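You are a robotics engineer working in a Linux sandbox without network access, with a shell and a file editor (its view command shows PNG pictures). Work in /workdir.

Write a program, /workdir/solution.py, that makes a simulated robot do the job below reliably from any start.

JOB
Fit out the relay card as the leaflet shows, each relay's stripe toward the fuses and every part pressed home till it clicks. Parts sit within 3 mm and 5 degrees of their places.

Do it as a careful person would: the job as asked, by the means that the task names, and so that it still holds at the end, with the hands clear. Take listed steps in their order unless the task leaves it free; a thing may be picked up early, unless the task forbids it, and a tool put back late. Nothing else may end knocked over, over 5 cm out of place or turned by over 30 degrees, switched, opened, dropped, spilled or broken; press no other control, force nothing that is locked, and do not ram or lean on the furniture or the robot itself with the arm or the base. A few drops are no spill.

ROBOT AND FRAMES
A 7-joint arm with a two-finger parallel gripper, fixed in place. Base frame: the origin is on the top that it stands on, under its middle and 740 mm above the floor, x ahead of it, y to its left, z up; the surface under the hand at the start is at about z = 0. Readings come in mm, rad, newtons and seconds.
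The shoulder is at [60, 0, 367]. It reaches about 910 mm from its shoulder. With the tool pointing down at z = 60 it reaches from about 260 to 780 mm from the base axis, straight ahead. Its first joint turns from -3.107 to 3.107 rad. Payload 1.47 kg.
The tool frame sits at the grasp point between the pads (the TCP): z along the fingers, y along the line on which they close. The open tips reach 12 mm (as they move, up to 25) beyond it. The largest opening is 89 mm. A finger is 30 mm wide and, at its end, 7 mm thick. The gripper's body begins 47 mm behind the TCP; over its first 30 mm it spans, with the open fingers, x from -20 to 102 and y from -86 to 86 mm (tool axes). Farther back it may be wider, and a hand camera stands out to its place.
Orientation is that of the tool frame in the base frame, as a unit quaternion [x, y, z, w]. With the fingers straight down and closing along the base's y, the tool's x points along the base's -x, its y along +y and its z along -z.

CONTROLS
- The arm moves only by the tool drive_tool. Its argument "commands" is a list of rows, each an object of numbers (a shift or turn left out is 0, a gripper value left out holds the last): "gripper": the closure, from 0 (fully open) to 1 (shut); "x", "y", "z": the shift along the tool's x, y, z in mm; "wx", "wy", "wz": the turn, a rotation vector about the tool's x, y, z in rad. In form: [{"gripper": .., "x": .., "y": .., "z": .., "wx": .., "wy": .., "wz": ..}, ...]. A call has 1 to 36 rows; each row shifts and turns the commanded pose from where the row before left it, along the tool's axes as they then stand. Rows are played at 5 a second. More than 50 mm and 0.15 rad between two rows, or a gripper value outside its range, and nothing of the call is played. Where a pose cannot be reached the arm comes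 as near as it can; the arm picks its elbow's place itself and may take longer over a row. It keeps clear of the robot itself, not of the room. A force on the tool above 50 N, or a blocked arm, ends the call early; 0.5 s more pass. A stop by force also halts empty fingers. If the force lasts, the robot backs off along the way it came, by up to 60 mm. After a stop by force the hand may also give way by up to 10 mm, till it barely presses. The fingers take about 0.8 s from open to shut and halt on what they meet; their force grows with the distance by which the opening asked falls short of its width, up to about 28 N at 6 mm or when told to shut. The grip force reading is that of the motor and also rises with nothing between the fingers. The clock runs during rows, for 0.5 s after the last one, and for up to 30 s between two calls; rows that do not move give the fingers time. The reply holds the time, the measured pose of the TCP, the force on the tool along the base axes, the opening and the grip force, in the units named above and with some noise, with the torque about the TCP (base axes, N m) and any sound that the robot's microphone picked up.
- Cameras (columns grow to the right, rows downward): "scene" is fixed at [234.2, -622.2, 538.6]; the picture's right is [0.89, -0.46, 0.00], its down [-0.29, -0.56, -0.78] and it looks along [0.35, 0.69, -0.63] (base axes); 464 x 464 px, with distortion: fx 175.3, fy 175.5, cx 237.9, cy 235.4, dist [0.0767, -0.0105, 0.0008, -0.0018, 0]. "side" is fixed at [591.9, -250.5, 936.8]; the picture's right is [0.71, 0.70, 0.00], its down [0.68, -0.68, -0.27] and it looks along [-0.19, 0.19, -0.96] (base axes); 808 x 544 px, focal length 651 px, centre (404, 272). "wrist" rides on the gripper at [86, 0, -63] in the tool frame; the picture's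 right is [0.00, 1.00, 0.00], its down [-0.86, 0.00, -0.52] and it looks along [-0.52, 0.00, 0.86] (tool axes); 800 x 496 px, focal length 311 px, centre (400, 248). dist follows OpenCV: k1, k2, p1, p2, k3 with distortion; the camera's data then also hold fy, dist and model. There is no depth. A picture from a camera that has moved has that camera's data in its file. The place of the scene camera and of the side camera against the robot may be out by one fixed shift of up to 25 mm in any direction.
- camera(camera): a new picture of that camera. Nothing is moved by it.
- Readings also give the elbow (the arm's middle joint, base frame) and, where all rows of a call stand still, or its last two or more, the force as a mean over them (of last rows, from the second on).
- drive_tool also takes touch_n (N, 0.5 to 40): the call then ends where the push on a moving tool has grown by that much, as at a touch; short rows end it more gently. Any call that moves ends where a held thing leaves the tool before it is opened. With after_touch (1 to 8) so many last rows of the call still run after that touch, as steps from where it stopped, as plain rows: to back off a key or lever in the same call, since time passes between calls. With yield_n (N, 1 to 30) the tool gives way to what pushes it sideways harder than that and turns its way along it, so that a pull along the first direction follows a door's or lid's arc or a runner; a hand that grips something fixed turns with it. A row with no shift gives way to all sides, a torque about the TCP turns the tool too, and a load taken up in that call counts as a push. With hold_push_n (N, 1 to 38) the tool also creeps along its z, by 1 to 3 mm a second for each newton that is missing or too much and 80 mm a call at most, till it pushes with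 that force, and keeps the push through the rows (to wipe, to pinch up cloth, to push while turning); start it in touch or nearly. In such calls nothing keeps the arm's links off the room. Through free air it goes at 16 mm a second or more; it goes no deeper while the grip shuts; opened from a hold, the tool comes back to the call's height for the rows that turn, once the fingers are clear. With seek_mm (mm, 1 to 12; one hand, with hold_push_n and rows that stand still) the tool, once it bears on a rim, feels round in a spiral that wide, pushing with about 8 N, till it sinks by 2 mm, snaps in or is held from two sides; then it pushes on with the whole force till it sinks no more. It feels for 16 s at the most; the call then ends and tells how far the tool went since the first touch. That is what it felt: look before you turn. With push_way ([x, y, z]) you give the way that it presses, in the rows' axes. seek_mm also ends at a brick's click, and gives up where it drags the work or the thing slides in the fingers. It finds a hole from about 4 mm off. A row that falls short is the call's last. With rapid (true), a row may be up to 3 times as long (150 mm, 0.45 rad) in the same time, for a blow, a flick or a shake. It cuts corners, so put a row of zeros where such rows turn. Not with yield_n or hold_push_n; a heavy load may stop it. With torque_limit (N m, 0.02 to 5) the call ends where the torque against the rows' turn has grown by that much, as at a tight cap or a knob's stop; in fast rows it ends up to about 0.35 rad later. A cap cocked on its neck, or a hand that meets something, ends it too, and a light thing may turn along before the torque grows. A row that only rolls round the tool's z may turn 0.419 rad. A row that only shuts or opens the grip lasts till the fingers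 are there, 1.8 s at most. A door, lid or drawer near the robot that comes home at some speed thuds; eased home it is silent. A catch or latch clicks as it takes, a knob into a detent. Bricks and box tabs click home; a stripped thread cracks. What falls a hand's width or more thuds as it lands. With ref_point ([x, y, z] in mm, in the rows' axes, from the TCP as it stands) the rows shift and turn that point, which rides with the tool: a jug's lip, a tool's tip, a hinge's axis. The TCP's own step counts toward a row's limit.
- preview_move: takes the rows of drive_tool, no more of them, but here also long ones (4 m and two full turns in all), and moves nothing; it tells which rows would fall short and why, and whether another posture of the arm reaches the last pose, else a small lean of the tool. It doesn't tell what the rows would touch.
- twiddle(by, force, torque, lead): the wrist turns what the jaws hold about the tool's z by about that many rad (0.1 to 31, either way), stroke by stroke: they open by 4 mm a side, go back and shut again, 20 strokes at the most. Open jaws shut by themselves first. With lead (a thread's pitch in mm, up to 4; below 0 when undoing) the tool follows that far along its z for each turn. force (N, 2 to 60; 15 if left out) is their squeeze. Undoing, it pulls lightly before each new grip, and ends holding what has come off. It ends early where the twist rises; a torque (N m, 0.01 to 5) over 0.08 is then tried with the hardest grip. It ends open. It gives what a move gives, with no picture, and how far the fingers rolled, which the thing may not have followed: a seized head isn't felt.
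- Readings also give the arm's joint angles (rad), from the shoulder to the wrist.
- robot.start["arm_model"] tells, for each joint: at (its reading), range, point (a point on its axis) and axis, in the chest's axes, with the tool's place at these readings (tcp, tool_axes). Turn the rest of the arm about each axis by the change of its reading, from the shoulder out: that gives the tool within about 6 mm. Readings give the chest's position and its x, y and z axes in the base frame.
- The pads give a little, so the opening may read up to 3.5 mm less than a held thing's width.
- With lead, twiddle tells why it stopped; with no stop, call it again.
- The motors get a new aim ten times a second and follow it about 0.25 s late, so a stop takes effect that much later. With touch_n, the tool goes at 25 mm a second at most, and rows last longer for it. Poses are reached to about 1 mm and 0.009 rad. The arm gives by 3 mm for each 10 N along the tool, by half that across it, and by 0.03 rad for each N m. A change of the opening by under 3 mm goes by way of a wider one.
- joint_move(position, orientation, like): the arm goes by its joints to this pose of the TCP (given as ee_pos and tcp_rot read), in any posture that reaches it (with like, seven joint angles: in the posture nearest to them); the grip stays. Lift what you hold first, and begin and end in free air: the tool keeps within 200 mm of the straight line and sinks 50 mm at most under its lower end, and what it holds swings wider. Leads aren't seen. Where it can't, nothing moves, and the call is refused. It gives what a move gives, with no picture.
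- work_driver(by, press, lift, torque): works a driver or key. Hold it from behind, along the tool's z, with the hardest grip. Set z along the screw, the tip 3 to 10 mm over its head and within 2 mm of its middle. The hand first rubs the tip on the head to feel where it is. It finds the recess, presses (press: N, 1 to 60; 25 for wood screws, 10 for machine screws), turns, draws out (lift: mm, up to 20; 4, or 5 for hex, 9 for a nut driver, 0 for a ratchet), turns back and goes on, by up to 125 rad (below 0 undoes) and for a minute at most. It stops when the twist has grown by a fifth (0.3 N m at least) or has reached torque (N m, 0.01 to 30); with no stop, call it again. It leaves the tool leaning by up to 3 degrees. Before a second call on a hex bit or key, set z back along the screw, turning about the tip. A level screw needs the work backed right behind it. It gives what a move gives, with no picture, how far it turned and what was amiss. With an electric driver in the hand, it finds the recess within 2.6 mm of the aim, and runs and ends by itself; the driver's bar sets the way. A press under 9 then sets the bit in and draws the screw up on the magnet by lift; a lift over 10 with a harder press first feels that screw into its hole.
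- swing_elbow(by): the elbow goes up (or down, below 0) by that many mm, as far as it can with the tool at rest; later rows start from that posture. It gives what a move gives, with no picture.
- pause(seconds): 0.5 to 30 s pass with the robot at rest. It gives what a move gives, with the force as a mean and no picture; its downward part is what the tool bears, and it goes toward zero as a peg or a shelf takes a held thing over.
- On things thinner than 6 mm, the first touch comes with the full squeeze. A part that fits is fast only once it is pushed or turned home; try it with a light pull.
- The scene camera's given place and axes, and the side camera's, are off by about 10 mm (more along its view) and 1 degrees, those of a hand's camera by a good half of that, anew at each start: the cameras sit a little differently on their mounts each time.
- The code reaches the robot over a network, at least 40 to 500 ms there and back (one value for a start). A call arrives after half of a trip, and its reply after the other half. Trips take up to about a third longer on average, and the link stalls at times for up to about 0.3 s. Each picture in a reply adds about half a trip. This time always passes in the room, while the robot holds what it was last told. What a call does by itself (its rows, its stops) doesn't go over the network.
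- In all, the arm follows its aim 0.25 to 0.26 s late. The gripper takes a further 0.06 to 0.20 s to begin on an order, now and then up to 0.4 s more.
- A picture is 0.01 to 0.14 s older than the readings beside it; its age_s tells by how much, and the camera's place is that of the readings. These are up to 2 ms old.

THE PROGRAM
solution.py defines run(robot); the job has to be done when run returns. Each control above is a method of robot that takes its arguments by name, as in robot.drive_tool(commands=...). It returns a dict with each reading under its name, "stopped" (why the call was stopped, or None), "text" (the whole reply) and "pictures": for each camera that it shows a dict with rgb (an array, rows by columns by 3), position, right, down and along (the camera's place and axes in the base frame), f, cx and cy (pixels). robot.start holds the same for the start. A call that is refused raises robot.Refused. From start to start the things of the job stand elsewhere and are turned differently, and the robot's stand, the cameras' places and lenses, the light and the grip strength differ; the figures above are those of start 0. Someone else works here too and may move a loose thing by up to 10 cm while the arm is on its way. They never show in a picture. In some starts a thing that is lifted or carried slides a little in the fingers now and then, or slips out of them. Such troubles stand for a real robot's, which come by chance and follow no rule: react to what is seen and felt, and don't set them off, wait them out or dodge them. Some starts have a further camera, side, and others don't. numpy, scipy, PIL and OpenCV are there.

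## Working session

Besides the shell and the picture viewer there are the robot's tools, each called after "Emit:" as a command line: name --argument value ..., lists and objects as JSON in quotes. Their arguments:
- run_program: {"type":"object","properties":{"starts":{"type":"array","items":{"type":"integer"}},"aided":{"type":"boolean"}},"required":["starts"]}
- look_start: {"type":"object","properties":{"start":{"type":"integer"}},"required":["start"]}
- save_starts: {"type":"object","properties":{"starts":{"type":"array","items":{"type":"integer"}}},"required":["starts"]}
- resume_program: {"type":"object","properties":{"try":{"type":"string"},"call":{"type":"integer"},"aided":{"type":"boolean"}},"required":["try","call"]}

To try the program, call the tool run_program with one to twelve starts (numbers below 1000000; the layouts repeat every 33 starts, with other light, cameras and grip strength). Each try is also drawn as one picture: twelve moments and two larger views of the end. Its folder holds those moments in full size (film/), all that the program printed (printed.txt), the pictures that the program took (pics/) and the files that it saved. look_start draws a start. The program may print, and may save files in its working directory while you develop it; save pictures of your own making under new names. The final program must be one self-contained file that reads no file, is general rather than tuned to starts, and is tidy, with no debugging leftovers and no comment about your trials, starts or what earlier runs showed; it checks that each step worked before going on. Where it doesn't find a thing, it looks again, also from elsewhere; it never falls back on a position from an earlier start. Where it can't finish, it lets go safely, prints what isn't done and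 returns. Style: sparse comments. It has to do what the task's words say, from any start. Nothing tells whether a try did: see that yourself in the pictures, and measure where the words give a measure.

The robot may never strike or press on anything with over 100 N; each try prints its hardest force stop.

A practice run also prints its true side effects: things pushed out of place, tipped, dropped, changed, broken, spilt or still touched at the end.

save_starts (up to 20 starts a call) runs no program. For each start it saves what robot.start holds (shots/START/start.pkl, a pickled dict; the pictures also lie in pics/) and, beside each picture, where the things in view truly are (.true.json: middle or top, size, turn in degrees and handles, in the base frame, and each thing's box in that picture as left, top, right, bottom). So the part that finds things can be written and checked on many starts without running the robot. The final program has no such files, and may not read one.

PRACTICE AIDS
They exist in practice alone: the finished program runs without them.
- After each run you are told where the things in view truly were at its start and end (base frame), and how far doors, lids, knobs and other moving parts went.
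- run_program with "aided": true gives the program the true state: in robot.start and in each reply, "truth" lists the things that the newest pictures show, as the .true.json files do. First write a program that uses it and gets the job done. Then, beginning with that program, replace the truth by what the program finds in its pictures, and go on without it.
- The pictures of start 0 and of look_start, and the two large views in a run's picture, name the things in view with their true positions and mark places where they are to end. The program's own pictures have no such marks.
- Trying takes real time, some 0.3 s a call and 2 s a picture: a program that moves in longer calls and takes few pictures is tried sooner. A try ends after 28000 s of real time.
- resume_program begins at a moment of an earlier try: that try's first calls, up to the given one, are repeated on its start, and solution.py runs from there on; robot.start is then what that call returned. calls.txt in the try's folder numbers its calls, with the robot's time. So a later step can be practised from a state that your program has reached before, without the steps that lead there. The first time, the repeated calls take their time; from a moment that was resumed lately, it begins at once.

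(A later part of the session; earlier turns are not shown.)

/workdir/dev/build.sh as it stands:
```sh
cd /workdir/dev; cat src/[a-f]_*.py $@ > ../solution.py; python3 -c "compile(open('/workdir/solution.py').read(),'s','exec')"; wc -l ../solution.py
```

```bash
cd /workdir/dev && cat src/e_plan.py
```

```text
# ---------------------------------------------------------------- the scene and the choice of grips

# A grip is the part's pose in the tool frame.
Plan = collections.namedtuple('Plan', 'cost grip width gap way q')
FACES = frame(rot(np.array([0 * Z, Y, -Y, X, -X, 2 * X]) * np.pi / 2))
# How unwelcome it is to leave a part upright, on each of its sides, or on its head.
RESTS = {RELAY: (0, 6, 6, 6, 6, 12), FUSE: (99, 0, 0, 8, 8, 10), SHORT: (0, 3, 3, 5, 5, 12), LONG: (0, 3, 3, 7, 7, 12)}


class Part:
    def __init__(self, name, kind, colour, x, y):
        self.name, self.kind, self.colour = name, kind, colour
        self.seat = flat(x, y, SOCKETS[kind][2] + kind.half[2], 0)
        self.pose, self.doubted, self.blanks, self.tried = None, None, [], []
        self.sure = self.fell = self.clicked = self.home = False
        self.moves = self.presses = 0


def lean(hands):
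    return np.arccos(np.clip(-hands[..., 2, 2], -1, 1))


@functools.cache
def holds(kind, axis):
    """Grips flush with the part's x or y faces: their width, the grips, what each costs, and its family."""
    width, (wide, high) = 2 * kind.half[axis], kind.half[[1 - axis, 2]]
    x, z = grid(np.arange(-24, 25, 4), reach(width) + np.arange(-14, 18, .7)).T
    face = grid(np.linspace(-1, 1, 25)[1::2] * wide, [0], np.linspace(-1, 1, 25)[1::2] * high)
    found = []
    for step in range(48):
        grips = frame(rot((step / 24 + 1) * np.pi * Y), np.c_[x, 0 * x, z])
        P = carry(grips, face)
        touch = np.clip(np.minimum(15 - np.abs(P[..., 0]), reach(width) - P[..., 2]) + .5, 0, 1)
        area = touch.mean(1) * 4 * wide * high
        middle = touch @ face / (touch.sum(1, keepdims=True) + 1e-6)
        cost = 90 / (area + 1e-6) + np.abs(middle[:, 0]) / 5 + np.abs(middle[:, 2] - high / 4) / 10 + np.abs(x) / 60
        keep = area > 28
        found += [(grips[keep] @ flat(0, 0, 0, (k - axis) * np.pi / 2), cost[keep], np.full(keep.sum(), 4 * step + k))
                  for k in (1, 3)]
    return width, *map(np.concatenate, zip(*found))


def pinches(kind, pose):
    """Like holds, but level grips from any side, on corners or skewed faces: good enough to shift the part."""
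    P, found = np.vstack([kind.shape.skin[::3], kind.shape.edge]) @ pose[:3, :3].T, []
    x, height = grid(np.arange(-28, 29, 2), P[:, 2].min() + np.array([1.2, 2, 4, 8, 14])).T
    for family, (yaw, tilt) in enumerate(grid(np.arange(36) * np.pi / 18, np.radians(np.arange(-60, 61, 10)))):
        R = rot(yaw * Z) @ rot((np.pi + tilt) * Y)
        Q, tip = P @ R, (height - x * R[2, 0] + 15 * abs(R[2, 0])) / R[2, 2]
        inset = np.minimum(15 - np.abs(Q[:, 0] - x[:, None]), tip[:, None] - Q[:, 2])
        sides = []
        for y in Q[:, 1], -Q[:, 1]:
            inner, level, outer = (np.where(inset > margin, y, -99).max(1) for margin in (2, 0, -2))
            touch = (inset > 0) & (y > level[:, None] - .8)
            sides.append((level, (outer - inner) / 4, touch @ Q / (touch.sum(1, keepdims=True) + 1e-6)))
        level, slope, contact = map(np.array, zip(*sides))
        width = level.sum(0)
        askew = np.maximum(slope.max(0), norm((contact[0] - contact[1])[:, ::2]) / np.maximum(width, 1))
        cost = 4 + 8 * askew + norm(contact.mean(0)[:, ::2]) / 5 + 15 / (1 + (inset > 0).mean(1) * 50)
        for k in np.flatnonzero((askew < .36) & (width > 7)):
            hand = frame(R, pose[:3, 3] + R @ [x[k], (level[0, k] - level[1, k]) / 2, tip[k] - reach(width[k])])
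            found.append((np.ceil(width[k] / 2) * 2, inv(hand) @ pose, cost[k], family))
    widths, *columns = map(np.array, zip(*found)) if found else [[]]
    return [(width, *(column[widths == width] for column in columns)) for width in np.unique(widths)]


def resting(kind):
    """The part's poses as it lies at the origin on each of its faces."""
    return shifted(FACES, -Z * carry(FACES, corners(kind.boxes))[..., 2].min(1, keepdims=True))


def ranked(cost):
    """The indices of the finite costs, cheapest first."""
    return np.argsort(cost)[:np.isfinite(cost).sum()]


class Scene:
    """What is known to stand where."""

    def __init__(self, kin, card, doubt=80):
        self.kin, self.card, self.board, self.doubt = kin, card, card, doubt
        self.leaflet = None
        self.parts = [Part(*step) for step in STEPS]

    def loose(self):
        return [p for p in self.parts if not p.home]

    def move_card(self, card):
        self.card = card
        for p in self.parts:
            if p.home:
                p.pose = card @ p.seat

    def misfit(self, part):
        return mismatch(part.pose @ part.kind.turns, self.card @ part.seat).min()

    def plugged(self, part):
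        """Whether the part stands with its legs in its socket."""
        local = inv(self.card @ part.seat) @ part.pose @ part.kind.turns
        return (norm(at(local, -part.kind.half * Z)[0, :2]) < 2.5 and local[0, 2, 3] < part.kind.legs - 2
                and norm(rotvec(local)).min() < .2)

    def ground(self):
        return [(self.board, [box(2000, 2000, (-50, 0)), BOARD.boxes[0]])]

    def tall(self):
        """The robot's stand, the wall with its shelf, and the leaflet or the room in which it may be."""
        d = self.doubt
        room = [box(2000, (410 - d, 900), (0, 2000)), box(2000, (150 - d, 900), (680, 2000))]
        leaflet = self.leaflet, [box(213, (-2, 200), (0, 306))]
        if self.leaflet is None:
            leaflet = self.board @ flat(0, 193 - d, 0, 0) @ SLOPE, [box(310 + d, (0, 200), (0, 315))]
        return BASE + [(self.board, room), leaflet]

    def things(self, *but, card=True):
        return (self.tall() + [(self.board, BOARD.boxes[1:])] + [(self.card, CARD.boxes)] * card
                + [(p.pose, p.kind.boxes) for p in self.parts if p.pose is not None and p not in but])

    def solids(self, *but):
        return self.ground() + self.things(*but)

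    def tightness(self, hands, width, gap, things, least):
        """What it costs to bring the hand so near to things; infinite where it might touch them."""
        cost = np.where(lean(hands) < 1.2, 0, np.inf)
        tips = fingers(gap, width)
        for boxes, solids, need, scale, weight in ((tips, self.ground(), least, .5, .3), (tips, things, least, 2, 2.5),
                                                   (palm(gap), self.ground() + things, 4, 4, 2)):
            i = np.flatnonzero(np.isfinite(cost))
            spare = clearance(hands[i], boxes, solids, need + 3 * scale) - need
            cost[i] += np.where(spare < 0, np.inf, weight * (np.exp(-spare / scale) - .05))
        return cost

    def landings(self, kind, grips, width):
        """For each grip and each face, the part's pose lying on it at the origin, and what that costs."""
        hands = resting(kind) @ inv(grips)[:, None]
        drop = np.maximum(0, np.maximum(*(need - carry(hands, corners(boxes))[..., 2].min(-1) for boxes, need in
                                          ((fingers(width + 10, width), .8), (palm(width + 10), 8)))))
        cost = RESTS[kind] + 2 * lean(hands) ** 2 + 3 * np.minimum(drop, 2) + drop / 2
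        return shifted(resting(kind), drop[..., None] * Z), np.where(lean(hands) < 1.15, cost, np.inf)

    def way_out(self, part, grip, gap, things):
        """A direction in which the open hand can come and the part can leave, if there is one."""
        hand, steps = part.pose @ inv(grip), np.array([[4], [10], [18], [28], [38], [50]])
        boxes = fingers(gap) + palm(gap)
        rub = min(clearance(part.pose[None], part.kind.boxes, things)[0], 1) - 1.5
        for way in unit(Z - hand[2, 1] * hand[:3, 1]), -hand[:3, 2]:
            path = shifted(hand, np.vstack([steps * way, 50 * way + 2 * steps * Z]))
            if (clearance(path, boxes, things).min() > .8 and way[2] > .3
                    and clearance(path @ grip, part.kind.boxes, things).min() > rub):
                return way
        return None

    def options(self, part, pose, direct, around, rough=False):
        """The best grips of all families, in batches of costs, grips, widths and openings, cheaper ones first."""
        kind, found = part.kind, []
        for width, grips, cost, family in pinches(kind, pose) if rough else (holds(kind, 0), holds(kind, 1)):
            hands = pose @ inv(grips)
            cost = cost + .7 * lean(hands) ** 2 + direct * 2.5 * lean(grips) ** 2
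            for tried in part.tried:
                cost += 3 * np.exp(-(norm((hands - tried)[:, :3, 3]) / 12) ** 2 - (norm(rotvec(hands @ inv(tried))) / .35) ** 2)
            i = np.flatnonzero((lean(hands) < 1.2) & (lean(grips) < (1.1 if direct else 4)))
            i = i[clearance(hands[i], fingers(width + 6, width)[::4], self.ground(), 2.) >= 1]
            i = i[np.argsort(cost[i])]
            i = np.r_[i[:1500], i[1500::len(i) // 3000 + 1]]
            picks = np.array([self.tightness(hands[i], width, width + extra, around, 1) + charge
                              for extra, charge in ((14, 0), (6, 1.2))])
            free = np.isfinite(picks.min(0))
            i, picks, gaps = i[free], picks.min(0)[free], width + np.array([14, 6])[picks.argmin(0)[free]]
            for goal in self.card @ part.seat @ kind.turns if direct else [None]:
                total = cost[i] + picks + (self.tightness(goal @ inv(grips[i]), width, width + 9, self.things(part), 2.5)
                                           if direct else self.landings(kind, grips[i], width)[1].min(1))
                best = ranked(total)[np.unique(family[i][ranked(total)], return_index=True)[1]]
                found += [(total[k], grips[i[k]], width, gaps[k], goal) for k in best]
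        found.sort(key=lambda option: option[0])
        for first in range(0, len(found), 60):
            cost, grips, widths, gaps, goals = map(np.array, zip(*found[first:first + 60]))
            yield cost + (.6 * self.kin.solve(goals @ inv(grips), self.solids())[1] if direct else 0), grips, widths, gaps

    def plan(self, part, direct, rough=False):
        """The best way to pick the part up: to go straight into its socket, or else to be set down better."""
        things = nearby(self.things(part), part.pose[:3, 3], 260)
        for cost, grips, widths, gaps in self.options(part, part.pose, direct, things, rough):
            hands = part.pose @ inv(grips)
            q, effort = self.kin.solve(hands, self.solids())
            cost = cost + .6 * effort
            for k in ranked(cost):
                way = self.way_out(part, grips[k], gaps[k], things)
                if way is not None and self.kin.rises(shifted(hands[k], 50 * way), q[k]):
                    return Plan(cost[k], grips[k], widths[k], gaps[k], way, q[k])
        return None

    def seating(self, part, grip, width):
        """The way round in which the held part goes in best, and the arm's posture for it."""
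        seats = part.seat @ part.kind.turns
        hands = self.card @ seats @ inv(grip)
        q, effort = self.kin.solve(hands, self.solids())
        for k in ranked(.6 * effort + self.tightness(hands, width, width + 9, self.things(), 1))[:1]:
            return seats[k], q[k]
        raise Trouble('it cannot go in as it is held')

    def free_spots(self, part):
        """A few open spots on the board, and what each costs."""
        spots = carry(self.board, grid(np.arange(-290, 291, 20), np.arange(-75, 146, 20), [9]))
        room, chosen = distance(spots, self.things(part)), []
        cost = (np.abs(norm(spots[:, :2]) - 450) / 80 + 6 * np.exp(-room / 25) + np.where(room < 36, np.inf, 0)
                + 6 * np.exp(-distance(spots + 100 * Z, self.tall()) / 60))
        for k in ranked(cost):
            if len(chosen) < 5 and all(norm(spots[k] - spots[j]) > 80 for j in chosen):
                chosen.append(k)
        return spots[chosen], cost[chosen]

    def places(self, part, grip, width):
        """Poses in which to set the held part down for a good next grip, best first, with the arm's posture."""
        (spots, charges), things = self.free_spots(part), self.things(part)
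        stands = np.concatenate([flat(*spot, np.arange(12) * np.pi / 6) for spot in spots])
        rests, costs = (a[0] for a in self.landings(part.kind, grip[None], width))
        for face in ranked(costs):
            poses, settled = stands @ rests[face], stands @ resting(part.kind)[face]
            q, effort = self.kin.solve(poses @ inv(grip), self.solids())
            later = np.full(len(poses), 14.)
            for cost, grips, widths, _ in itertools.islice(self.options(part, settled[0], True, []), 1):
                for k in ranked(cost)[:10]:
                    hands = settled @ inv(grips[k])
                    later = np.minimum(later, cost[k] + .6 * self.kin.solve(hands, self.solids())[1]
                                       + self.tightness(hands, widths[k], widths[k] + 20, things, .5))
            cost = np.repeat(charges, 12) / 2 + effort / 3 + later
            used = set()
            for k in ranked(cost + self.tightness(poses @ inv(grip), width, width + 10, things, .3)):
                if k // 12 not in used and self.kin.rises(poses[k] @ inv(grip), q[k]):
                    used.add(k // 12)
                    yield poses[k], q[k]
```

```bash
cd /workdir/dev && cat src/f_job.py
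```

```text
# ---------------------------------------------------------------- the job

class Lookout:
    """Keeps the scene up to date with the hand camera."""

    def __init__(self, robot, arm):
        self.robot, self.arm = robot, arm
        self.listed = self.mount = inv(arm.pose) @ View(robot.start['pictures']['wrist']).pose
        self.scene = self.white = None
        self.rng = np.random.default_rng(3)

    def snap(self):
        reply = self.robot.camera(camera='wrist')
        self.arm.listen(reply)
        view = View(reply['pictures']['wrist'], self.white)
        view.hand = frame((view.pose @ inv(self.listed))[:3, :3], self.arm.pose[:3, 3])
        view.pose, view.blinds = view.hand @ self.mount, [(view.hand, fingers(self.arm.gap))]
        return view

    def look(self, target, span, earlier=(), slant=.5, roll=0):
        """A view of the target from about this far and this slant, unlike the earlier ones."""
        tilt, side, heading, far = grid([.15, .4, .6, .85], (np.arange(12) + self.rng.random()) * np.pi / 6,
                                        (np.arange(8) + self.rng.random()) * np.pi / 4, [1, 1.35, 1.9]).T
        along = -np.stack([np.sin(tilt) * np.cos(side), np.sin(tilt) * np.sin(side), np.cos(tilt)], 1)
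        right = unit(np.cross(rot(heading[:, None] * Z)[:, :, 0], along))
        eyes = frame(np.stack([right, np.cross(along, right), along], -1), target - span * far[:, None] * along)
        hands, solids = eyes @ inv(self.mount), self.scene.solids() + [(frame(), [box(2000, 2000, (0, 48))])]
        cost = 4 * (tilt - slant) ** 2 + 1.5 * (1 + hands[:, 2, 2]) + 4 * (far - 1)
        for v in earlier:
            apart = norm(along - unit(target - v.eye))
            cost += 3 * np.exp(-(apart / .6) ** 2) + 6 * np.exp(-(apart / .3) ** 2)
            cost += roll * np.exp(-norm(rotvec(eyes @ inv(v.pose))) ** 2)
        cost += 8 * hidden(target - 25 * along, eyes[:, :3, 3], self.scene.things())
        cost[(lean(hands) > 1.15) | (clearance(hands, self.arm.boxes, solids, 20.) < 20)] = np.inf
        order = ranked(cost)
        for batch in np.split(order, range(160, len(order), 160)) if len(order) else ():
            q, effort = self.arm.kin.solve(hands[batch], solids)
            for k in ranked(cost[batch] + effort + (.05 if roll else .3) * norm(q - self.arm.q))[:3]:
                with contextlib.suppress(Unreachable):
                    self.arm.travel(hands[batch[k]], q[k], solids)
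                    return self.snap()
        raise Trouble('there is nowhere to look from')

    def looks(self, target, span, count, **how):
        if self.arm.gap < 80:
            self.arm.rise()
            self.arm.grip(OPEN)
        views = []
        for _ in range(count):
            views.append(self.look(target, span, views, **how))
        return views

    def glances(self):
        """Views in which the board may show: those of the start, then some from the raised hand."""
        yield View(self.robot.start['pictures']['scene'])
        if 'side' in self.robot.start['pictures']:
            yield View(self.robot.start['pictures']['side'])
        hands = flat(0, 0, 0, [0, -.7, .7, -1.4, 1.4]) @ frame(rot(np.pi * Y), (340, 0, 380)) @ flat(0, 0, 0, np.pi / 2)
        for hand, q, cost in zip(hands, *self.arm.kin.solve(hands, BASE)):
            if np.isfinite(cost):
                self.arm.travel(hand, q, BASE)
                yield self.snap()

    def orient(self):
        """Finds the board, then measures the card and, on it, how the hand camera sits."""
        for glance in self.glances():
            board, fit = find_board([glance])
            if fit > .35:
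                self.scene = Scene(self.arm.kin, board)
                overview, = self.looks(at(board, 20 * Z), 440, 1, slant=.15)
                board, fit = find_board([overview])
            if fit > .35:
                self.white, self.scene = overview.white, Scene(self.arm.kin, board, 15)
                views = self.looks(at(board, 30 * Z), 230, 5, roll=3)
                card, mount = calibrate(board, self.mount, views, BASE)
                if sorted(agreement(CARD, card, v, BASE) for v in views)[1] > .5:
                    self.mount, self.scene = mount, Scene(self.arm.kin, card, 10)
                    return
        raise Trouble('the card is not to be found')

    def follow_card(self, views, *but, slack=3.):
        """Updates the card's place, as it may slide; tells whether the views agree with it."""
        scene, solids = self.scene, self.scene.things(*but, card=False)
        card = refine(CARD, scene.card, views, solids, (4, 3, 2, 1.5, 1.5), (slack, slack, 1e-3, 1e-5, 1e-5, slack / 100))
        found = np.mean([agreement(CARD, card, v, solids) for v in views]) > .4
        if found:
            scene.move_card(card)
        return found

    def seek_card(self):
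        scene = self.scene
        views = self.looks(at(scene.card, 30 * Z), 300, 2)
        steps = grid(*[np.arange(-120, 121, 6)] * 2, [0], [0], [0], np.arange(-.6, .61, .05))
        tries = nudged(scene.card, steps)
        tries = tries[np.argsort(-rate(ROUGH_CARD, tries, views[:1], 4.))[:20]]
        scene.move_card(climb(tries, lambda T: rate(CARD, T, views, 1.5), [3, 3, 0, 0, 0, .03])[0][0])
        if not self.follow_card(views):
            raise Trouble('the card is not to be found')

    def survey(self):
        """Looks over the whole work place for the loose parts."""
        scene, views = self.scene, []
        for x in -260, 0, 260:
            aside = self.rng.normal(size=3) * [50, 60, 0] * (scene.leaflet is not None)
            views += self.looks(at(scene.board, (x, 0, 15)) + aside, 370, 2, slant=.25)
        if scene.leaflet is None:
            leaflet, fit = find_leaflet(scene.board, views)
            scene.leaflet = leaflet if fit > .1 else None
        for part in scene.loose():
            if part.pose is not None and judge(part.kind, part.colour, part.pose[None], nearest(views, part.pose[:3, 3]),
                                               scene.solids(part))[0] < .4:
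                part.pose = None
        self.hunt(views, .3)

    def hunt(self, views, least):
        """Finds in the views the likeliest places of the parts that are missing."""
        scene = self.scene
        places = grid([6, 16, 28, 40, 52], np.arange(-560, 561, 4), np.arange(-340, 361, 4))[:, [1, 2, 0]]
        places = carry(scene.board, places).reshape(5, 281, -1, 3)
        for colours in ['orange'], ['blue'], ['red'], ['yellow'], ['green'], ['white', 'grey']:
            missing, fits = [p for p in scene.loose() if p.pose is None and p.colour in colours], []
            if not missing:
                continue
            covers, most = scene.things(card=False), len(missing) + 1 + (colours[0] not in HUES)
            spots = spot(colours[0], views, places, covers + [(scene.card, CARD.boxes[:2])], most)
            if any(p.fell or p.blanks for p in missing):
                spots += [s for s in spot(colours[0], views, places, covers, most + 3, True) if all(norm(s - t) > 10 for t in spots)]
            for place, part in itertools.product(spots, missing):
                if len(nearest(views, place)) > (least > .5):
                    pose, score, _ = search(part.kind, part.colour, place, nearest(views, place), scene.solids(), 4)
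                    blanks = sum(norm(p - pose[:3, 3]) < 15 for p in part.blanks)
                    fits += [(score - .3 * blanks, part, pose)] * bool(score - .1 * blanks > least)
            for _, part, pose in sorted(fits, key=lambda fit: -fit[0]):
                if part.pose is None and all(p.pose is None or norm((p.pose - pose)[:3, 3]) > 16 for p in scene.parts):
                    part.pose = pose

    def identify(self, part, views):
        """Fits the part afresh around where it is thought to be, or gives that place up."""
        place, solids = part.pose[:3, 3], self.scene.solids(part)
        pose, score, second = search(part.kind, part.colour, place, views, solids, known=part.pose)
        part.pose, part.sure = (pose if score > .5 else None), score - second > .15
        if part.pose is None:
            part.blanks.append(place)

    def locate(self, part):
        """Measures the part and its neighbours from close by."""
        scene = self.scene
        for _ in range(6):
            if part.pose is None:
                self.survey()
            if part.pose is not None:
                place = part.pose[:3, 3]
                views = self.looks(place, 185, 3)
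                if norm(place - scene.card[:3, 3]) < 130:
                    self.follow_card(views, part)
                near = [p for p in scene.loose() if p.pose is not None and norm(p.pose[:3, 3] - place) < 90]
                for p in sorted(near, key=lambda p: p is not part):
                    self.identify(p, views)
                found = part.pose is not None
                if any(p.pose is None for p in scene.loose()):
                    self.hunt(views, .6)
                if found:
                    return
        raise Trouble('it is not to be found')

    def confirm(self, part):
        """Whether one view from here shows the part where it is thought to be."""
        view, solids = self.snap(), self.scene.solids(part)
        pose = refine(part.kind.shape, part.pose, [view], solids, slack=(3, 3, .1, .01, .01, .2))
        return mismatch(pose, part.pose) < 3 and rate(part.kind.shape, pose[None], [view], 1., part.colour, solids)[0] > .35

    def seated(self, part, views):
        """Whether the part sits right down in its socket, the right way round."""
        scene, kind = self.scene, part.kind
        solids = nearby(scene.solids(part), (scene.card @ part.seat)[:3, 3])
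        yaws = np.arange(4 if kind is RELAY else 1) * np.pi / 2
        tries = scene.card @ part.seat @ flat(0, 0, *grid([0, 2, 4, 7, 10], yaws).T)
        part.pose = refine(kind.shape, tries[rate(kind.shape, tries, views, 1.5, part.colour, solids).argmax()], views, solids)
        return scene.misfit(part) < 2.5 and rate(kind.shape, part.pose[None], views, 1., part.colour, solids)[0] > .4

    def inspect(self, parts):
        """Those of the parts that a close look doesn't show seated."""
        scene = self.scene
        views = self.looks(np.mean([(scene.card @ p.seat)[:3, 3] for p in parts], 0), 180 + 7 * len(parts), 3)
        if not self.follow_card(views):
            self.seek_card()
        return [p for p in parts if not self.seated(p, views)]


class Job:
    # Where to try for the socket: across the closing line of the fingers, where a part may slide, and along it.
    PECKS = [(0, 0), (0, 0), (1.8, 0), (-1.8, 0), (0, 1.5), (0, -1.5), (3.6, 0), (-3.6, 0),
             (1.5, 1.2), (-1.5, -1.2), (1.5, -1.2), (-1.5, 1.2), (5.2, 0), (-5.2, 0)]

    def __init__(self, robot):
        self.arm = Arm(robot)
        self.eye = Lookout(robot, self.arm)
        self.held = self.grip = self.width = self.down = None

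    @property
    def scene(self):
        return self.eye.scene

    def hold(self, part, grip):
        self.held, self.grip, self.arm.load = part, grip, []
        if part:
            P = carry(grip, corners(part.kind.boxes))
            self.arm.load = [box(*zip(P.min(0), P.max(0)))]

    def pick(self, part, plan):
        arm, hand = self.arm, part.pose @ inv(plan.grip)
        arm.grip(plan.gap)
        arm.travel(shifted(hand, 50 * plan.way), plan.q, self.scene.solids())
        if (part.doubted is None or mismatch(part.doubted, part.pose) > 3) and not self.eye.confirm(part):
            part.doubted = part.pose
            raise Trouble('it is no longer where it was')
        part.tried.append(hand)
        for height, step in (26, 5), (4, 4), (0, 2):
            arm.trim()
            if arm.line(shifted(hand, height * plan.way), step, still=1, touch_n=4):
                if norm((arm.pose - hand)[:3, 3]) > 3:
                    arm.line(shifted(arm.aim, 30 * plan.way))
                    raise Trouble('something is in the way')
                arm.line(shifted(arm.aim, 1.2 * plan.way))
                break
        slip = (inv(arm.pose) @ part.pose - plan.grip)[:3, 3] * [1, 0, 1]
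        arm.grip(0)
        if not 5 < arm.gap < plan.width + 2.5:
            arm.grip(plan.gap)
            arm.line(shifted(arm.aim, 50 * plan.way))
            part.blanks.append(part.pose[:3, 3])
            raise Trouble('the grip missed it')
        self.hold(part, shifted(plan.grip, slip))
        self.width, self.down, part.pose, part.blanks = plan.width, -arm.pose[2, :3], None, []
        arm.must(shifted(arm.aim, 50 * plan.way), 5, touch_n=12)

    def let_go(self, gap):
        """Takes the push off, opens the fingers and lifts them clear."""
        arm, part = self.arm, self.held
        if norm(arm.force) > 4:
            arm.line(frame(arm.aim[:3, :3], arm.pose[:3, 3]), still=1)
        part.pose = arm.pose @ self.grip
        self.hold(None, None)
        arm.grip(gap)
        arm.line(shifted(arm.aim, 45 * unit(Z - arm.aim[2, 1] * arm.aim[:3, 1])), 10, still=1)

    def lower(self, hand):
        """Lowers the held part till it touches; tells whether it came about as far as expected."""
        arm = self.arm
        if not arm.line(shifted(hand, 4 * Z), 4, touch_n=3):
            arm.line(shifted(hand, -14 * Z), 1, touch_n=2.5)
        arm.check(None)
        return (arm.pose - hand)[2, 3] < 8

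    def set_down(self):
        arm = self.arm
        for pose, q in itertools.islice(self.scene.places(self.held, self.grip, self.width), 3):
            with contextlib.suppress(Unreachable):
                arm.travel(shifted(pose @ inv(self.grip), 35 * Z), q, self.scene.solids())
                if self.lower(pose @ inv(self.grip)):
                    break
        else:
            self.lower(shifted(arm.aim, -Z * carry(arm.aim, corners(arm.boxes))[:, 2].min()))
        self.let_go(arm.gap + 12)

    def check_hold(self, slack):
        """Looks how the part sits in the fingers and where the card is."""
        view, part = self.eye.snap(), self.held
        view.blinds = [(view.hand, fingers(self.arm.gap - 3))]
        grip = in_hand(part.kind, part.colour, self.grip, view, (self.down - view.hand[2, :3]) * [.5, 0, .5])
        if grip is None:
            raise Trouble('it sits badly in the fingers')
        self.hold(part, grip)
        view.blinds.append((view.hand @ grip, part.kind.boxes))
        return self.eye.follow_card([view], slack=slack)

    def insert(self, part):
        arm, scene, legs = self.arm, self.scene, part.kind.legs
        seat, q = scene.seating(part, self.grip, self.width)

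        def hand(height):
            return shifted(scene.card @ seat @ inv(self.grip), height * Z)

        arm.travel(arm.raised(hand(0)), q, scene.solids())
        if not self.check_hold(3.):
            self.eye.seek_card()
            arm.travel(arm.raised(hand(0)), scene.seating(part, self.grip, self.width)[1], scene.solids())
        for n, (across, along) in enumerate(self.PECKS):
            if n % 4 == 0:
                if np.isinf(scene.tightness(hand(0)[None], self.width, self.width + 9, scene.things(), .5)[0]):
                    raise Trouble('it has slid too far in the fingers')
                arm.must(hand(legs + 14), 15, still=1)
                self.check_hold(.5)
            closing = unit(arm.aim[:3, 1] * [1, 1, 0])
            aside = along * closing + across * np.cross(closing, Z)
            arm.settle(shifted(hand(legs + 3), aside), touch_n=12)
            arm.clicked = False
            arm.line(shifted(hand(-2), aside), 1.2, touch_n=9)
            arm.check(None)
            if arm.clicked or (arm.pose - hand(0))[2, 3] < legs - 2.2:
                if self.drive_home(hand(0)[2, 3], legs):
                    part.clicked = arm.clicked
                    return self.let_go(self.width + 9)
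            arm.must(shifted(hand(legs + 3), aside), still=1)
        raise Trouble('it will not go in')

    def drive_home(self, level, legs):
        """Pushes till it clicks; tells whether the part has at least got well into its socket."""
        arm = self.arm
        start, tool, home = arm.pose[2, 3], arm.aim[:3, 2], shifted(arm.aim, Z * (level - arm.aim[2, 3]))
        give = .15 * tool * -tool[2] - .3 * Z
        for force in 19, 27:
            if not arm.clicked:
                arm.line(shifted(home, force * give), 1, touch_n=max(3, force - arm.force[2]))
        return arm.clicked or arm.pose[2, 3] < max(start - 2, level + legs - 4.5)

    def press(self, part):
        """Pushes a part that stands in its socket home with the shut fingers."""
        arm, scene = self.arm, self.scene
        heading, tilt = grid(np.arange(8) * np.pi / 4, [0, -.3, .3]).T
        hands = (scene.card @ part.seat @ flat(0, 0, part.kind.half[2], heading) @ frame(rot((np.pi + tilt)[:, None] * Y))
                 @ frame(p=-np.c_[15 * np.sign(tilt), 0 * tilt, 0 * tilt + reach(0)]))
        q, effort = arm.kin.solve(hands, scene.solids())
        for k in ranked(effort + 10 * np.abs(tilt) + scene.tightness(hands, 0, 0, scene.things(part), 2))[:1]:
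            arm.grip(0)
            arm.travel(shifted(hands[k], 25 * Z), q[k], scene.solids())
            arm.settle(shifted(hands[k], 14 * Z), touch_n=8)
            arm.clicked = False
            arm.line(shifted(hands[k], -16 * Z), 1.2, touch_n=32)
            arm.line(shifted(hands[k], 30 * Z), 15)
            part.clicked |= arm.clicked
            part.presses += 1

    def stage(self, part, plan):
        self.pick(part, plan)
        part.moves += 1
        self.set_down()

    def make_room(self, part):
        """Moves a neighbour that keeps the fingers from the part."""
        scene = self.scene
        apart = {p: norm((p.pose - part.pose)[:3, 3]) for p in scene.loose() if p is not part and p.pose is not None}
        for other in sorted((p for p in apart if apart[p] < 75), key=apart.get):
            plan = scene.plan(other, False) or scene.plan(other, False, rough=True)
            if plan:
                return self.stage(other, plan)
        raise Trouble('there is no way to grip it')

    def attempt(self, part):
        """One round of looking and acting; tells whether the part is now home."""
        scene = self.scene
        self.eye.locate(part)
        if scene.plugged(part) or part.clicked and norm((part.pose - scene.card @ part.seat)[:3, 3]) < 9:
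            self.press(part)
            return not self.eye.inspect([part]) and (part.clicked or part.presses > 1)
        direct = plan = scene.plan(part, True) if part.sure or part.kind is not RELAY else None
        if direct is None or direct.cost > 7.5 + 2 * part.moves:
            plan = scene.plan(part, False) or direct or scene.plan(part, False, rough=True)
        if plan is None:
            self.make_room(part)
        elif plan is not direct:
            self.stage(part, plan)
        else:
            self.pick(part, plan)
            self.insert(part)
            if part.clicked:
                part.pose = scene.card @ part.seat
                return self.eye.confirm(part) or not self.eye.inspect([part])
        return False

    def recover(self):
        """Puts down what is in the hand, or notes where it may have fallen."""
        arm = self.arm
        if self.held:
            arm.grip(0)
        if self.held and arm.gap < 4:
            self.held.pose, self.held.fell = frame(p=[*(arm.pose @ self.grip)[:2, 3], 25]), True
            self.hold(None, None)
        arm.rise()
        if self.held:
            self.set_down()

    def fit(self, part):
        trouble = 'it does not stay in its socket'
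        for n in range(14):
            try:
                self.recover()
                if n % 4 == 3:
                    self.eye.survey()
                if self.attempt(part):
                    part.home, part.pose = True, self.scene.card @ part.seat
                    return
            except Trouble as why:
                trouble = why
                print(f'{part.name}: {why}')
        raise Trouble(f'{part.name}: {trouble}')

    def work(self):
        self.eye.orient()
        self.eye.survey()
        for _ in range(2):
            for part in self.scene.loose():
                self.fit(part)
            for part in self.eye.inspect(self.scene.parts):
                part.home = not self.eye.inspect([part])
            if not self.scene.loose():
                return


def run(robot):
    job = Job(robot)
    try:
        job.work()
    except Trouble as why:
        print(f'Stopped: {why}.')
    with contextlib.suppress(Trouble):
        job.recover()
    left = [p.name for p in job.scene.parts if not p.home] if job.scene else [step[0] for step in STEPS]
    print('Not fitted: ' + ', '.join(left) if left else 'All parts are fitted.')
```

```bash
cd /workdir/dev && sh build.sh x_debug.py
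```

```text
1601 ../solution.py
```

Emit:
run_program --starts '[2,99,100,102,103,104,106,115,118,121]' --aided true

```text
start 2: the program ran to its end; ended at 1103 s after 615 calls; force stops 0; side effects: none; picture: runs/016_start2/film.png
truly, at the start (base frame, mm): orange relay middle [342.0, 91.0, 27.0], turned -99.0 degrees; blue relay middle [294.0, 30.0, 27.0], turned 96.0 degrees; white relay middle [188.0, 214.0, 18.0], turned -76.0 degrees; red fuse middle [594.0, -6.0, 14.0], turned 59.0 degrees; yellow fuse middle [574.0, -353.0, 9.0], turned 34.0 degrees; green fuse middle [565.0, -47.0, 14.0], turned -128.0 degrees; short terminal block middle [716.0, -80.0, 22.0], turned 90.0 degrees; long terminal block middle [691.0, -290.0, 22.0], turned -14.0 degrees; relay card middle [463.0, -74.0, 25.0], turned -45.0 degrees
truly, at the end (base frame, mm): orange relay middle [439.0, -6.0, 49.0], turned -45.0 degrees; blue relay middle [485.0, -52.0, 49.0], turned -45.0 degrees; white relay middle [531.0, -98.0, 49.0], turned -45.0 degrees; red fuse middle [385.0, -37.0, 46.0], turned 135.0 degrees; yellow fuse middle [411.0, -62.0, 46.0], turned 135.0 degrees; green fuse middle [436.0, -87.0, 46.0], turned 135.0 degrees; short terminal block middle [467.0, -119.0, 42.0], turned 136.0 degrees; long terminal block middle [498.0, -150.0, 42.0], turned 135.0 degrees; relay card middle [463.0, -74.0, 25.0], turned -45.0 degrees; relay kit board middle [488.0, -49.0, 12.0], turned -45.0 degrees; relay card leaflet middle [675.0, 138.0, 133.0], turned -45.0 degrees
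white relay: it is no longer where it was
short terminal block: it has slipped out of the fingers
All parts are fitted.
calls 608 views 116 real 1613 cpu 237 MB 363

start 99: the program ran to its end; ended at 950 s after 502 calls; force stops 0; side effects: none; picture: runs/016_start99/film.png
truly, at the start (base frame, mm): orange relay middle [484.0, 74.0, 27.0], turned -175.0 degrees; blue relay middle [439.0, 111.0, 27.0], turned 144.0 degrees; white relay middle [270.0, 50.0, 27.0], turned -31.0 degrees; red fuse middle [573.0, -3.0, 14.0], turned -162.0 degrees; yellow fuse middle [652.0, -62.0, 14.0], turned -25.0 degrees; green fuse middle [555.0, -291.0, 14.0], turned 10.0 degrees; short terminal block middle [680.0, -220.0, 22.0], turned -175.0 degrees; long terminal block middle [515.0, -239.0, 22.0], turned -173.0 degrees; relay card leaflet middle [640.0, 173.0, 133.0], turned -45.0 degrees; relay card middle [428.0, -39.0, 25.0], turned -45.0 degrees; relay kit board middle [453.0, -14.0, 12.0], turned -45.0 degrees
truly, at the end (base frame, mm): orange relay middle [404.0, 29.0, 49.0], turned -45.0 degrees; blue relay middle [450.0, -17.0, 49.0], turned -45.0 degrees; white relay middle [496.0, -63.0, 49.0], turned -45.0 degrees; red fuse middle [350.0, -1.0, 46.0], turned 135.0 degrees; yellow fuse middle [375.0, -27.0, 46.0], turned -45.0 degrees; green fuse middle [401.0, -52.0, 46.0], turned 135.0 degrees; short terminal block middle [432.0, -83.0, 42.0], turned -45.0 degrees; long terminal block middle [463.0, -114.0, 42.0], turned -45.0 degrees; relay card middle [428.0, -39.0, 25.0], turned -45.0 degrees; relay kit board middle [453.0, -14.0, 12.0], turned -45.0 degrees; relay card leaflet middle [640.0, 173.0, 133.0], turned -45.0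 degrees
red fuse: the grip missed it
All parts are fitted.
calls 497 views 92 real 1423 cpu 173 MB 269

start 100: the program ran to its end; ended at 1048 s after 503 calls; force stops 0; side effects: none; picture: runs/016_start100/film.png
truly, at the start (base frame, mm): orange relay middle [431.0, 129.0, 27.0], turned 173.0 degrees; blue relay middle [424.0, -76.0, 27.0], turned 151.0 degrees; white relay middle [352.0, 262.0, 18.0], turned -59.0 degrees; red fuse middle [415.0, -226.0, 14.0], turned 58.0 degrees; yellow fuse middle [403.0, -464.0, 10.0], turned 94.0 degrees; green fuse middle [370.0, -275.0, 14.0], turned -114.0 degrees; short terminal block middle [185.0, -283.0, 22.0], turned -153.0 degrees; long terminal block middle [159.0, -337.0, 18.0], turned 80.0 degrees; relay card leaflet middle [578.0, -151.0, 133.0], turned -89.0 degrees; relay kit board middle [310.0, -130.0, 12.0], turned -90.0 degrees; relay card middle [275.0, -130.0, 25.0], turned -90.0 degrees
truly, at the end (base frame, mm): orange relay middle [306.0, -65.0, 49.0], turned -90.0 degrees; blue relay middle [306.0, -130.0, 49.0], turned -90.0 degrees; white relay middle [306.0, -195.0, 49.0], turned -90.0 degrees; red fuse middle [246.0, -48.0, 46.0], turned -90.0 degrees; yellow fuse middle [246.0, -84.0, 46.0], turned 90.0 degrees; green fuse middle [246.0, -120.0, 46.0], turned 90.0 degrees; short terminal block middle [246.0, -164.0, 42.0], turned -90.0 degrees; long terminal block middle [246.0, -208.0, 42.0], turned -90.0 degrees; relay card middle [275.0, -130.0, 25.0], turned -90.0 degrees; relay kit board middle [310.0, -130.0, 12.0], turned -90.0 degrees; relay card leaflet middle [578.0, -151.0, 133.0], turned -89.0 degrees
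All parts are fitted.
calls 496 views 96 real 1510 cpu 189 MB 314

start 102: the program ran to its end; ended at 1110 s after 613 calls; force stops 0; side effects: none; picture: runs/016_start102/film.png
truly, at the start (base frame, mm): orange relay middle [420.0, -98.0, 14.0], turned -155.0 degrees; blue relay middle [388.0, -3.0, 27.0], turned 12.0 degrees; white relay middle [311.0, -448.0, 27.0], turned 157.0 degrees; red fuse middle [93.0, -457.0, 5.0], turned 128.0 degrees; yellow fuse middle [327.0, -590.0, 14.0], turned 106.0 degrees; green fuse middle [147.0, -485.0, 14.0], turned 42.0 degrees; short terminal block middle [273.0, -687.0, 13.0], turned -10.0 degrees; long terminal block middle [231.0, -414.0, 22.0], turned -88.0 degrees
truly, at the end (base frame, mm): orange relay middle [256.0, -215.0, 49.0], turned -90.0 degrees; blue relay middle [256.0, -280.0, 49.0], turned -90.0 degrees; white relay middle [256.0, -345.0, 49.0], turned -90.0 degrees; red fuse middle [197.0, -198.0, 46.0], turned -90.0 degrees; yellow fuse middle [196.0, -234.0, 46.0], turned 90.0 degrees; green fuse middle [197.0, -270.0, 46.0], turned -90.0 degrees; short terminal block middle [196.0, -314.0, 42.0], turned 90.0 degrees; long terminal block middle [196.0, -358.0, 42.0], turned 90.0 degrees; relay card middle [225.0, -280.0, 25.0], turned -90.0 degrees; relay kit board middle [260.0, -280.0, 12.0], turned -90.0 degrees; relay card leaflet middle [530.0, -323.0, 133.0], turned -90.0 degrees
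yellow fuse: the grip missed it
yellow fuse: the grip missed it
yellow fuse: it has slipped out of the fingers
long terminal block: it has slipped out of the fingers
All parts are fitted.
calls 611 views 116 real 1640 cpu 214 MB 270

start 103: the program ran to its end; ended at 2070 s after 996 calls; force stops 0; side effects: none; picture: runs/016_start103/film.png
truly, at the start (base frame, mm): orange relay middle [670.0, -234.0, 27.0], turned -144.0 degrees; blue relay middle [713.0, -498.0, 14.0], turned 173.0 degrees; white relay middle [502.0, -422.0, 27.0], turned 30.0 degrees; red fuse middle [545.0, -365.0, 14.0], turned -101.0 degrees; yellow fuse middle [318.0, -385.0, 14.0], turned 151.0 degrees; green fuse middle [169.0, -151.0, 7.0], turned -79.0 degrees; short terminal block middle [343.0, -425.0, 22.0], turned 115.0 degrees; long terminal block middle [610.0, -286.0, 22.0], turned -11.0 degrees; relay card leaflet middle [462.0, -576.0, 133.0], turned 180.0 degrees; relay kit board middle [470.0, -310.0, 12.0], turned -180.0 degrees; relay card middle [470.0, -275.0, 25.0], turned -180.0 degrees
truly, at the end (base frame, mm): orange relay middle [535.0, -306.0, 49.0], turned 180.0 degrees; blue relay middle [471.0, -306.0, 49.0], turned 180.0 degrees; white relay middle [405.0, -306.0, 49.0], turned 180.0 degrees; red fuse middle [553.0, -246.0, 46.0], turned 180.0 degrees; yellow fuse middle [517.0, -247.0, 46.0], turned 180.0 degrees; green fuse middle [481.0, -247.0, 46.0], turned 0.0 degrees; short terminal block middle [437.0, -253.0, 48.0], turned 0.0 degrees; long terminal block middle [393.0, -247.0, 42.0], turned -1.0 degrees; relay card middle [471.0, -275.0, 25.0], turned 180.0 degrees; relay kit board middle [470.0, -310.0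, 12.0], turned 180.0 degrees; relay card leaflet middle [453.0, -590.0, 133.0], turned 176.0 degrees
blue relay: something is in the way
blue relay: something is in the way
blue relay: something is in the way
short terminal block: it has slipped out of the fingers
short terminal block: the grip missed it
short terminal block: the grip missed it
short terminal block: the grip missed it
short terminal block: the grip missed it
short terminal block: something is in the way
short terminal block: it is no longer where it was
short terminal block: something is in the way
short terminal block: something is in the way
short terminal block: the grip missed it
short terminal block: it is no longer where it was
short terminal block: something is in the way
short terminal block: something is in the way
short terminal block: something is in the way
GAVE UP short terminal block: something is in the way
All parts are fitted.
calls 994 views 200 real 2627 cpu 423 MB 345

start 104: the program ran to its end; ended at 1036 s after 560 calls; force stops 0; side effects: none; picture: runs/016_start104/film.png
truly, at the start (base frame, mm): orange relay middle [189.0, 302.0, 27.0], turned -144.0 degrees; blue relay middle [330.0, 422.0, 27.0], turned 110.0 degrees; white relay middle [158.0, 467.0, 18.0], turned 146.0 degrees; red fuse middle [669.0, 208.0, 14.0], turned -146.0 degrees; yellow fuse middle [806.0, 269.0, 5.0], turned -41.0 degrees; green fuse middle [638.0, 307.0, 14.0], turned -25.0 degrees; short terminal block middle [389.0, 441.0, 22.0], turned -36.0 degrees; long terminal block middle [638.0, 415.0, 22.0], turned -103.0 degrees; relay card middle [430.0, 275.0, 25.0], turned 0.0 degrees; relay kit board middle [430.0, 310.0, 12.0], turned 0.0 degrees; relay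 card leaflet middle [426.0, 575.0, 133.0], turned 0.0 degrees
truly, at the end (base frame, mm): orange relay middle [365.0, 306.0, 49.0], turned 0.0 degrees; blue relay middle [431.0, 306.0, 49.0], turned 0.0 degrees; white relay middle [496.0, 306.0, 49.0], turned 0.0 degrees; red fuse middle [348.0, 246.0, 46.0], turned 0.0 degrees; yellow fuse middle [384.0, 246.0, 46.0], turned -180.0 degrees; green fuse middle [420.0, 246.0, 46.0], turned -180.0 degrees; short terminal block middle [464.0, 246.0, 42.0], turned 0.0 degrees; long terminal block middle [508.0, 246.0, 42.0], turned -180.0 degrees; relay card middle [430.0, 275.0, 25.0], turned 0.0 degrees; relay kit board middle [430.0, 310.0, 12.0], turned 0.0 degrees; relay card leaflet middle [426.0, 575.0, 133.0], turned 0.0 degrees
blue relay: it is no longer where it was
long terminal block: it will not go in
All parts are fitted.
calls 560 views 99 real 1551 cpu 196 MB 275

start 106: the program ran to its end; ended at 2098 s after 1217 calls; force stops 0; side effects: none; picture: runs/016_start106/film.png
truly, at the start (base frame, mm): orange relay middle [329.0, 416.0, 27.0], turned 36.0 degrees; blue relay middle [93.0, 370.0, 18.0], turned 50.0 degrees; white relay middle [459.0, 447.0, 27.0], turned 116.0 degrees; red fuse middle [746.0, 193.0, 14.0], turned -132.0 degrees; yellow fuse middle [621.0, 184.0, 14.0], turned 65.0 degrees; green fuse middle [825.0, 315.0, 5.0], turned -51.0 degrees; short terminal block middle [623.0, 344.0, 22.0], turned 103.0 degrees; long terminal block middle [633.0, 296.0, 22.0], turned -63.0 degrees
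truly, at the end (base frame, mm): orange relay middle [415.0, 306.0, 49.0], turned 0.0 degrees; blue relay middle [480.0, 306.0, 49.0], turned 0.0 degrees; white relay middle [545.0, 306.0, 49.0], turned 0.0 degrees; red fuse middle [398.0, 246.0, 46.0], turned 0.0 degrees; yellow fuse middle [434.0, 246.0, 46.0], turned -180.0 degrees; green fuse middle [489.0, 251.0, 44.0], turned -178.0 degrees; short terminal block middle [515.0, 246.0, 42.0], turned 0.0 degrees; long terminal block middle [558.0, 246.0, 42.0], turned 180.0 degrees; relay card middle [480.0, 275.0, 25.0], turned 0.0 degrees; relay kit board middle [480.0, 310.0, 12.0], turned 0.0 degrees; relay card leaflet middle [480.0, 575.0, 133.0], turned 0.0 degrees
white relay: the grip missed it
white relay: the grip missed it
white relay: the grip missed it
white relay: something is in the way
white relay: something is in the way
white relay: something is in the way
green fuse: there is no free way
green fuse: there is no free way
green fuse: there is no free way
green fuse: there is no free way
green fuse: there is no free way
green fuse: there is no free way
green fuse: there is no free way
green fuse: there is no free way
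green fuse: there is no free way
green fuse: it is not to be found
green fuse: it is not to be found
green fuse: it is not to be found
GAVE UP green fuse: it is not to be found
Stopped: gave up before.
Not fitted: green fuse
calls 1216 views 297 real 2886 cpu 577 MB 347

start 115: the program ran to its end; ended at 866 s after 439 calls; force stops 0; side effects: none; picture: runs/016_start115/film.png
truly, at the start (base frame, mm): orange relay middle [-25.0, 288.0, 14.0], turned -39.0 degrees; blue relay middle [-76.0, 360.0, 18.0], turned 34.0 degrees; white relay middle [247.0, 352.0, 27.0], turned 45.0 degrees; red fuse middle [328.0, 395.0, 14.0], turned -88.0 degrees; yellow fuse middle [623.0, 289.0, 14.0], turned 63.0 degrees; green fuse middle [271.0, 400.0, 14.0], turned 114.0 degrees; short terminal block middle [566.0, 135.0, 22.0], turned -165.0 degrees; long terminal block middle [507.0, 97.0, 8.0], turned 101.0 degrees; relay card leaflet middle [330.0, 525.0, 133.0], turned 0.0 degrees; relay card middle [330.0, 225.0, 25.0], turned 0.0 degrees; relay kit board middle [330.0, 260.0, 12.0], turned 0.0 degrees
truly, at the end (base frame, mm): orange relay middle [265.0, 256.0, 49.0], turned 0.0 degrees; blue relay middle [330.0, 256.0, 49.0], turned 0.0 degrees; white relay middle [395.0, 256.0, 49.0], turned 0.0 degrees; red fuse middle [248.0, 196.0, 46.0], turned 180.0 degrees; yellow fuse middle [284.0, 196.0, 46.0], turned 180.0 degrees; green fuse middle [320.0, 196.0, 46.0], turned 0.0 degrees; short terminal block middle [364.0, 196.0, 43.0], turned 0.0 degrees; long terminal block middle [408.0, 196.0, 42.0], turned 0.0 degrees; relay card middle [330.0, 225.0, 25.0], turned 0.0 degrees; relay kit board middle [330.0, 260.0, 12.0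], turned 0.0 degrees; relay card leaflet middle [330.0, 525.0, 133.0], turned 0.0 degrees
All parts are fitted.
calls 436 views 83 real 1275 cpu 159 MB 270

start 118: the program ran to its end; ended at 1202 s after 625 calls; force stops 0; side effects: none; picture: runs/016_start118/film.png
truly, at the start (base frame, mm): orange relay middle [144.0, 409.0, 27.0], turned 147.0 degrees; blue relay middle [262.0, 462.0, 17.0], turned 96.0 degrees; white relay middle [252.0, 377.0, 27.0], turned -22.0 degrees; red fuse middle [512.0, 278.0, 14.0], turned 147.0 degrees; yellow fuse middle [559.0, 297.0, 14.0], turned 119.0 degrees; green fuse middle [559.0, 412.0, 14.0], turned -4.0 degrees; short terminal block middle [622.0, 377.0, 22.0], turned -92.0 degrees; long terminal block middle [460.0, 383.0, 22.0], turned 78.0 degrees; relay card middle [330.0, 275.0, 25.0], turned 0.0 degrees; relay kit board middle [330.0, 310.0, 12.0], turned 0.0 degrees; relay card leaflet middle [384.0, 577.0, 133.0], turned 0.0 degrees
truly, at the end (base frame, mm): orange relay middle [265.0, 306.0, 49.0], turned 0.0 degrees; blue relay middle [330.0, 306.0, 49.0], turned 0.0 degrees; white relay middle [395.0, 306.0, 49.0], turned 0.0 degrees; red fuse middle [248.0, 246.0, 46.0], turned -180.0 degrees; yellow fuse middle [284.0, 246.0, 46.0], turned -180.0 degrees; green fuse middle [320.0, 246.0, 46.0], turned -180.0 degrees; short terminal block middle [364.0, 246.0, 42.0], turned 180.0 degrees; long terminal block middle [408.0, 246.0, 42.0], turned -180.0 degrees; relay card middle [330.0, 275.0, 25.0], turned 0.0 degrees; relay kit board middle [330.0, 310.0, 12.0], turned 0.0 degrees; relay card leaflet middle [384.0, 579.0, 133.0], turned 0.0 degrees
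blue relay: something is in the way
blue relay: something is in the way
yellow fuse: something is in the way
green fuse: it is no longer where it was
All parts are fitted.
calls 625 views 123 real 1701 cpu 228 MB 269

start 121: the program ran to its end; ended at 897 s after 501 calls; force stops 0; side effects: none; picture: runs/016_start121/film.png
truly, at the start (base frame, mm): orange relay middle [421.0, 412.0, 18.0], turned -4.0 degrees; blue relay middle [61.0, 268.0, 27.0], turned 141.0 degrees; white relay middle [154.0, 374.0, 27.0], turned -69.0 degrees; red fuse middle [318.0, 371.0, 14.0], turned 97.0 degrees; yellow fuse middle [645.0, 387.0, 14.0], turned -140.0 degrees; green fuse middle [701.0, 155.0, 13.0], turned -180.0 degrees; short terminal block middle [758.0, 258.0, 13.0], turned -43.0 degrees; long terminal block middle [291.0, 324.0, 22.0], turned 141.0 degrees; relay card middle [380.0, 225.0, 25.0], turned 0.0 degrees; relay kit board middle [380.0, 260.0, 12.0], turned 0.0 degrees; relay card leaflet middle [380.0, 525.0, 133.0], turned 0.0 degrees
truly, at the end (base frame, mm): orange relay middle [315.0, 256.0, 49.0], turned 0.0 degrees; blue relay middle [380.0, 256.0, 49.0], turned 0.0 degrees; white relay middle [445.0, 256.0, 49.0], turned 0.0 degrees; red fuse middle [298.0, 196.0, 46.0], turned 180.0 degrees; yellow fuse middle [334.0, 196.0, 46.0], turned 180.0 degrees; green fuse middle [370.0, 196.0, 46.0], turned 180.0 degrees; short terminal block middle [414.0, 196.0, 42.0], turned 180.0 degrees; long terminal block middle [458.0, 196.0, 42.0], turned 0.0 degrees; relay card middle [380.0, 225.0, 25.0], turned 0.0 degrees; relay kit board middle [380.0, 260.0, 12.0], turned 0.0 degrees; relay card leaflet middle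 [380.0, 527.0, 133.0], turned 0.0 degrees
yellow fuse: it is no longer where it was
All parts are fitted.
calls 498 views 99 real 1345 cpu 175 MB 329
```

```bash
cd /workdir/runs/016_start103; ls; cat calls.txt | head -5; grep -v 'agreement\|snap V\|  rate\|=locate\|drive n[3-7] 4\|follow_card' trace.txt | grep -n 'attempt blue' | head; grep -v 'agreement\|snap V\|  rate\|=locate\|drive n[3-7] 4\|follow_card' trace.txt > /tmp/t103; awk '/attempt blue/{f=1} f' /tmp/t103 | head -70 | cut -c1-220
```

```text
calls.txt
film
film.png
log.pkl
pics
printed.txt
solution.py
trace.txt
1 3.2 s joint_move
2 4.5 s drive_tool
3 4.9 s camera
4 8.4 s joint_move
5 9.6 s drive_tool
```

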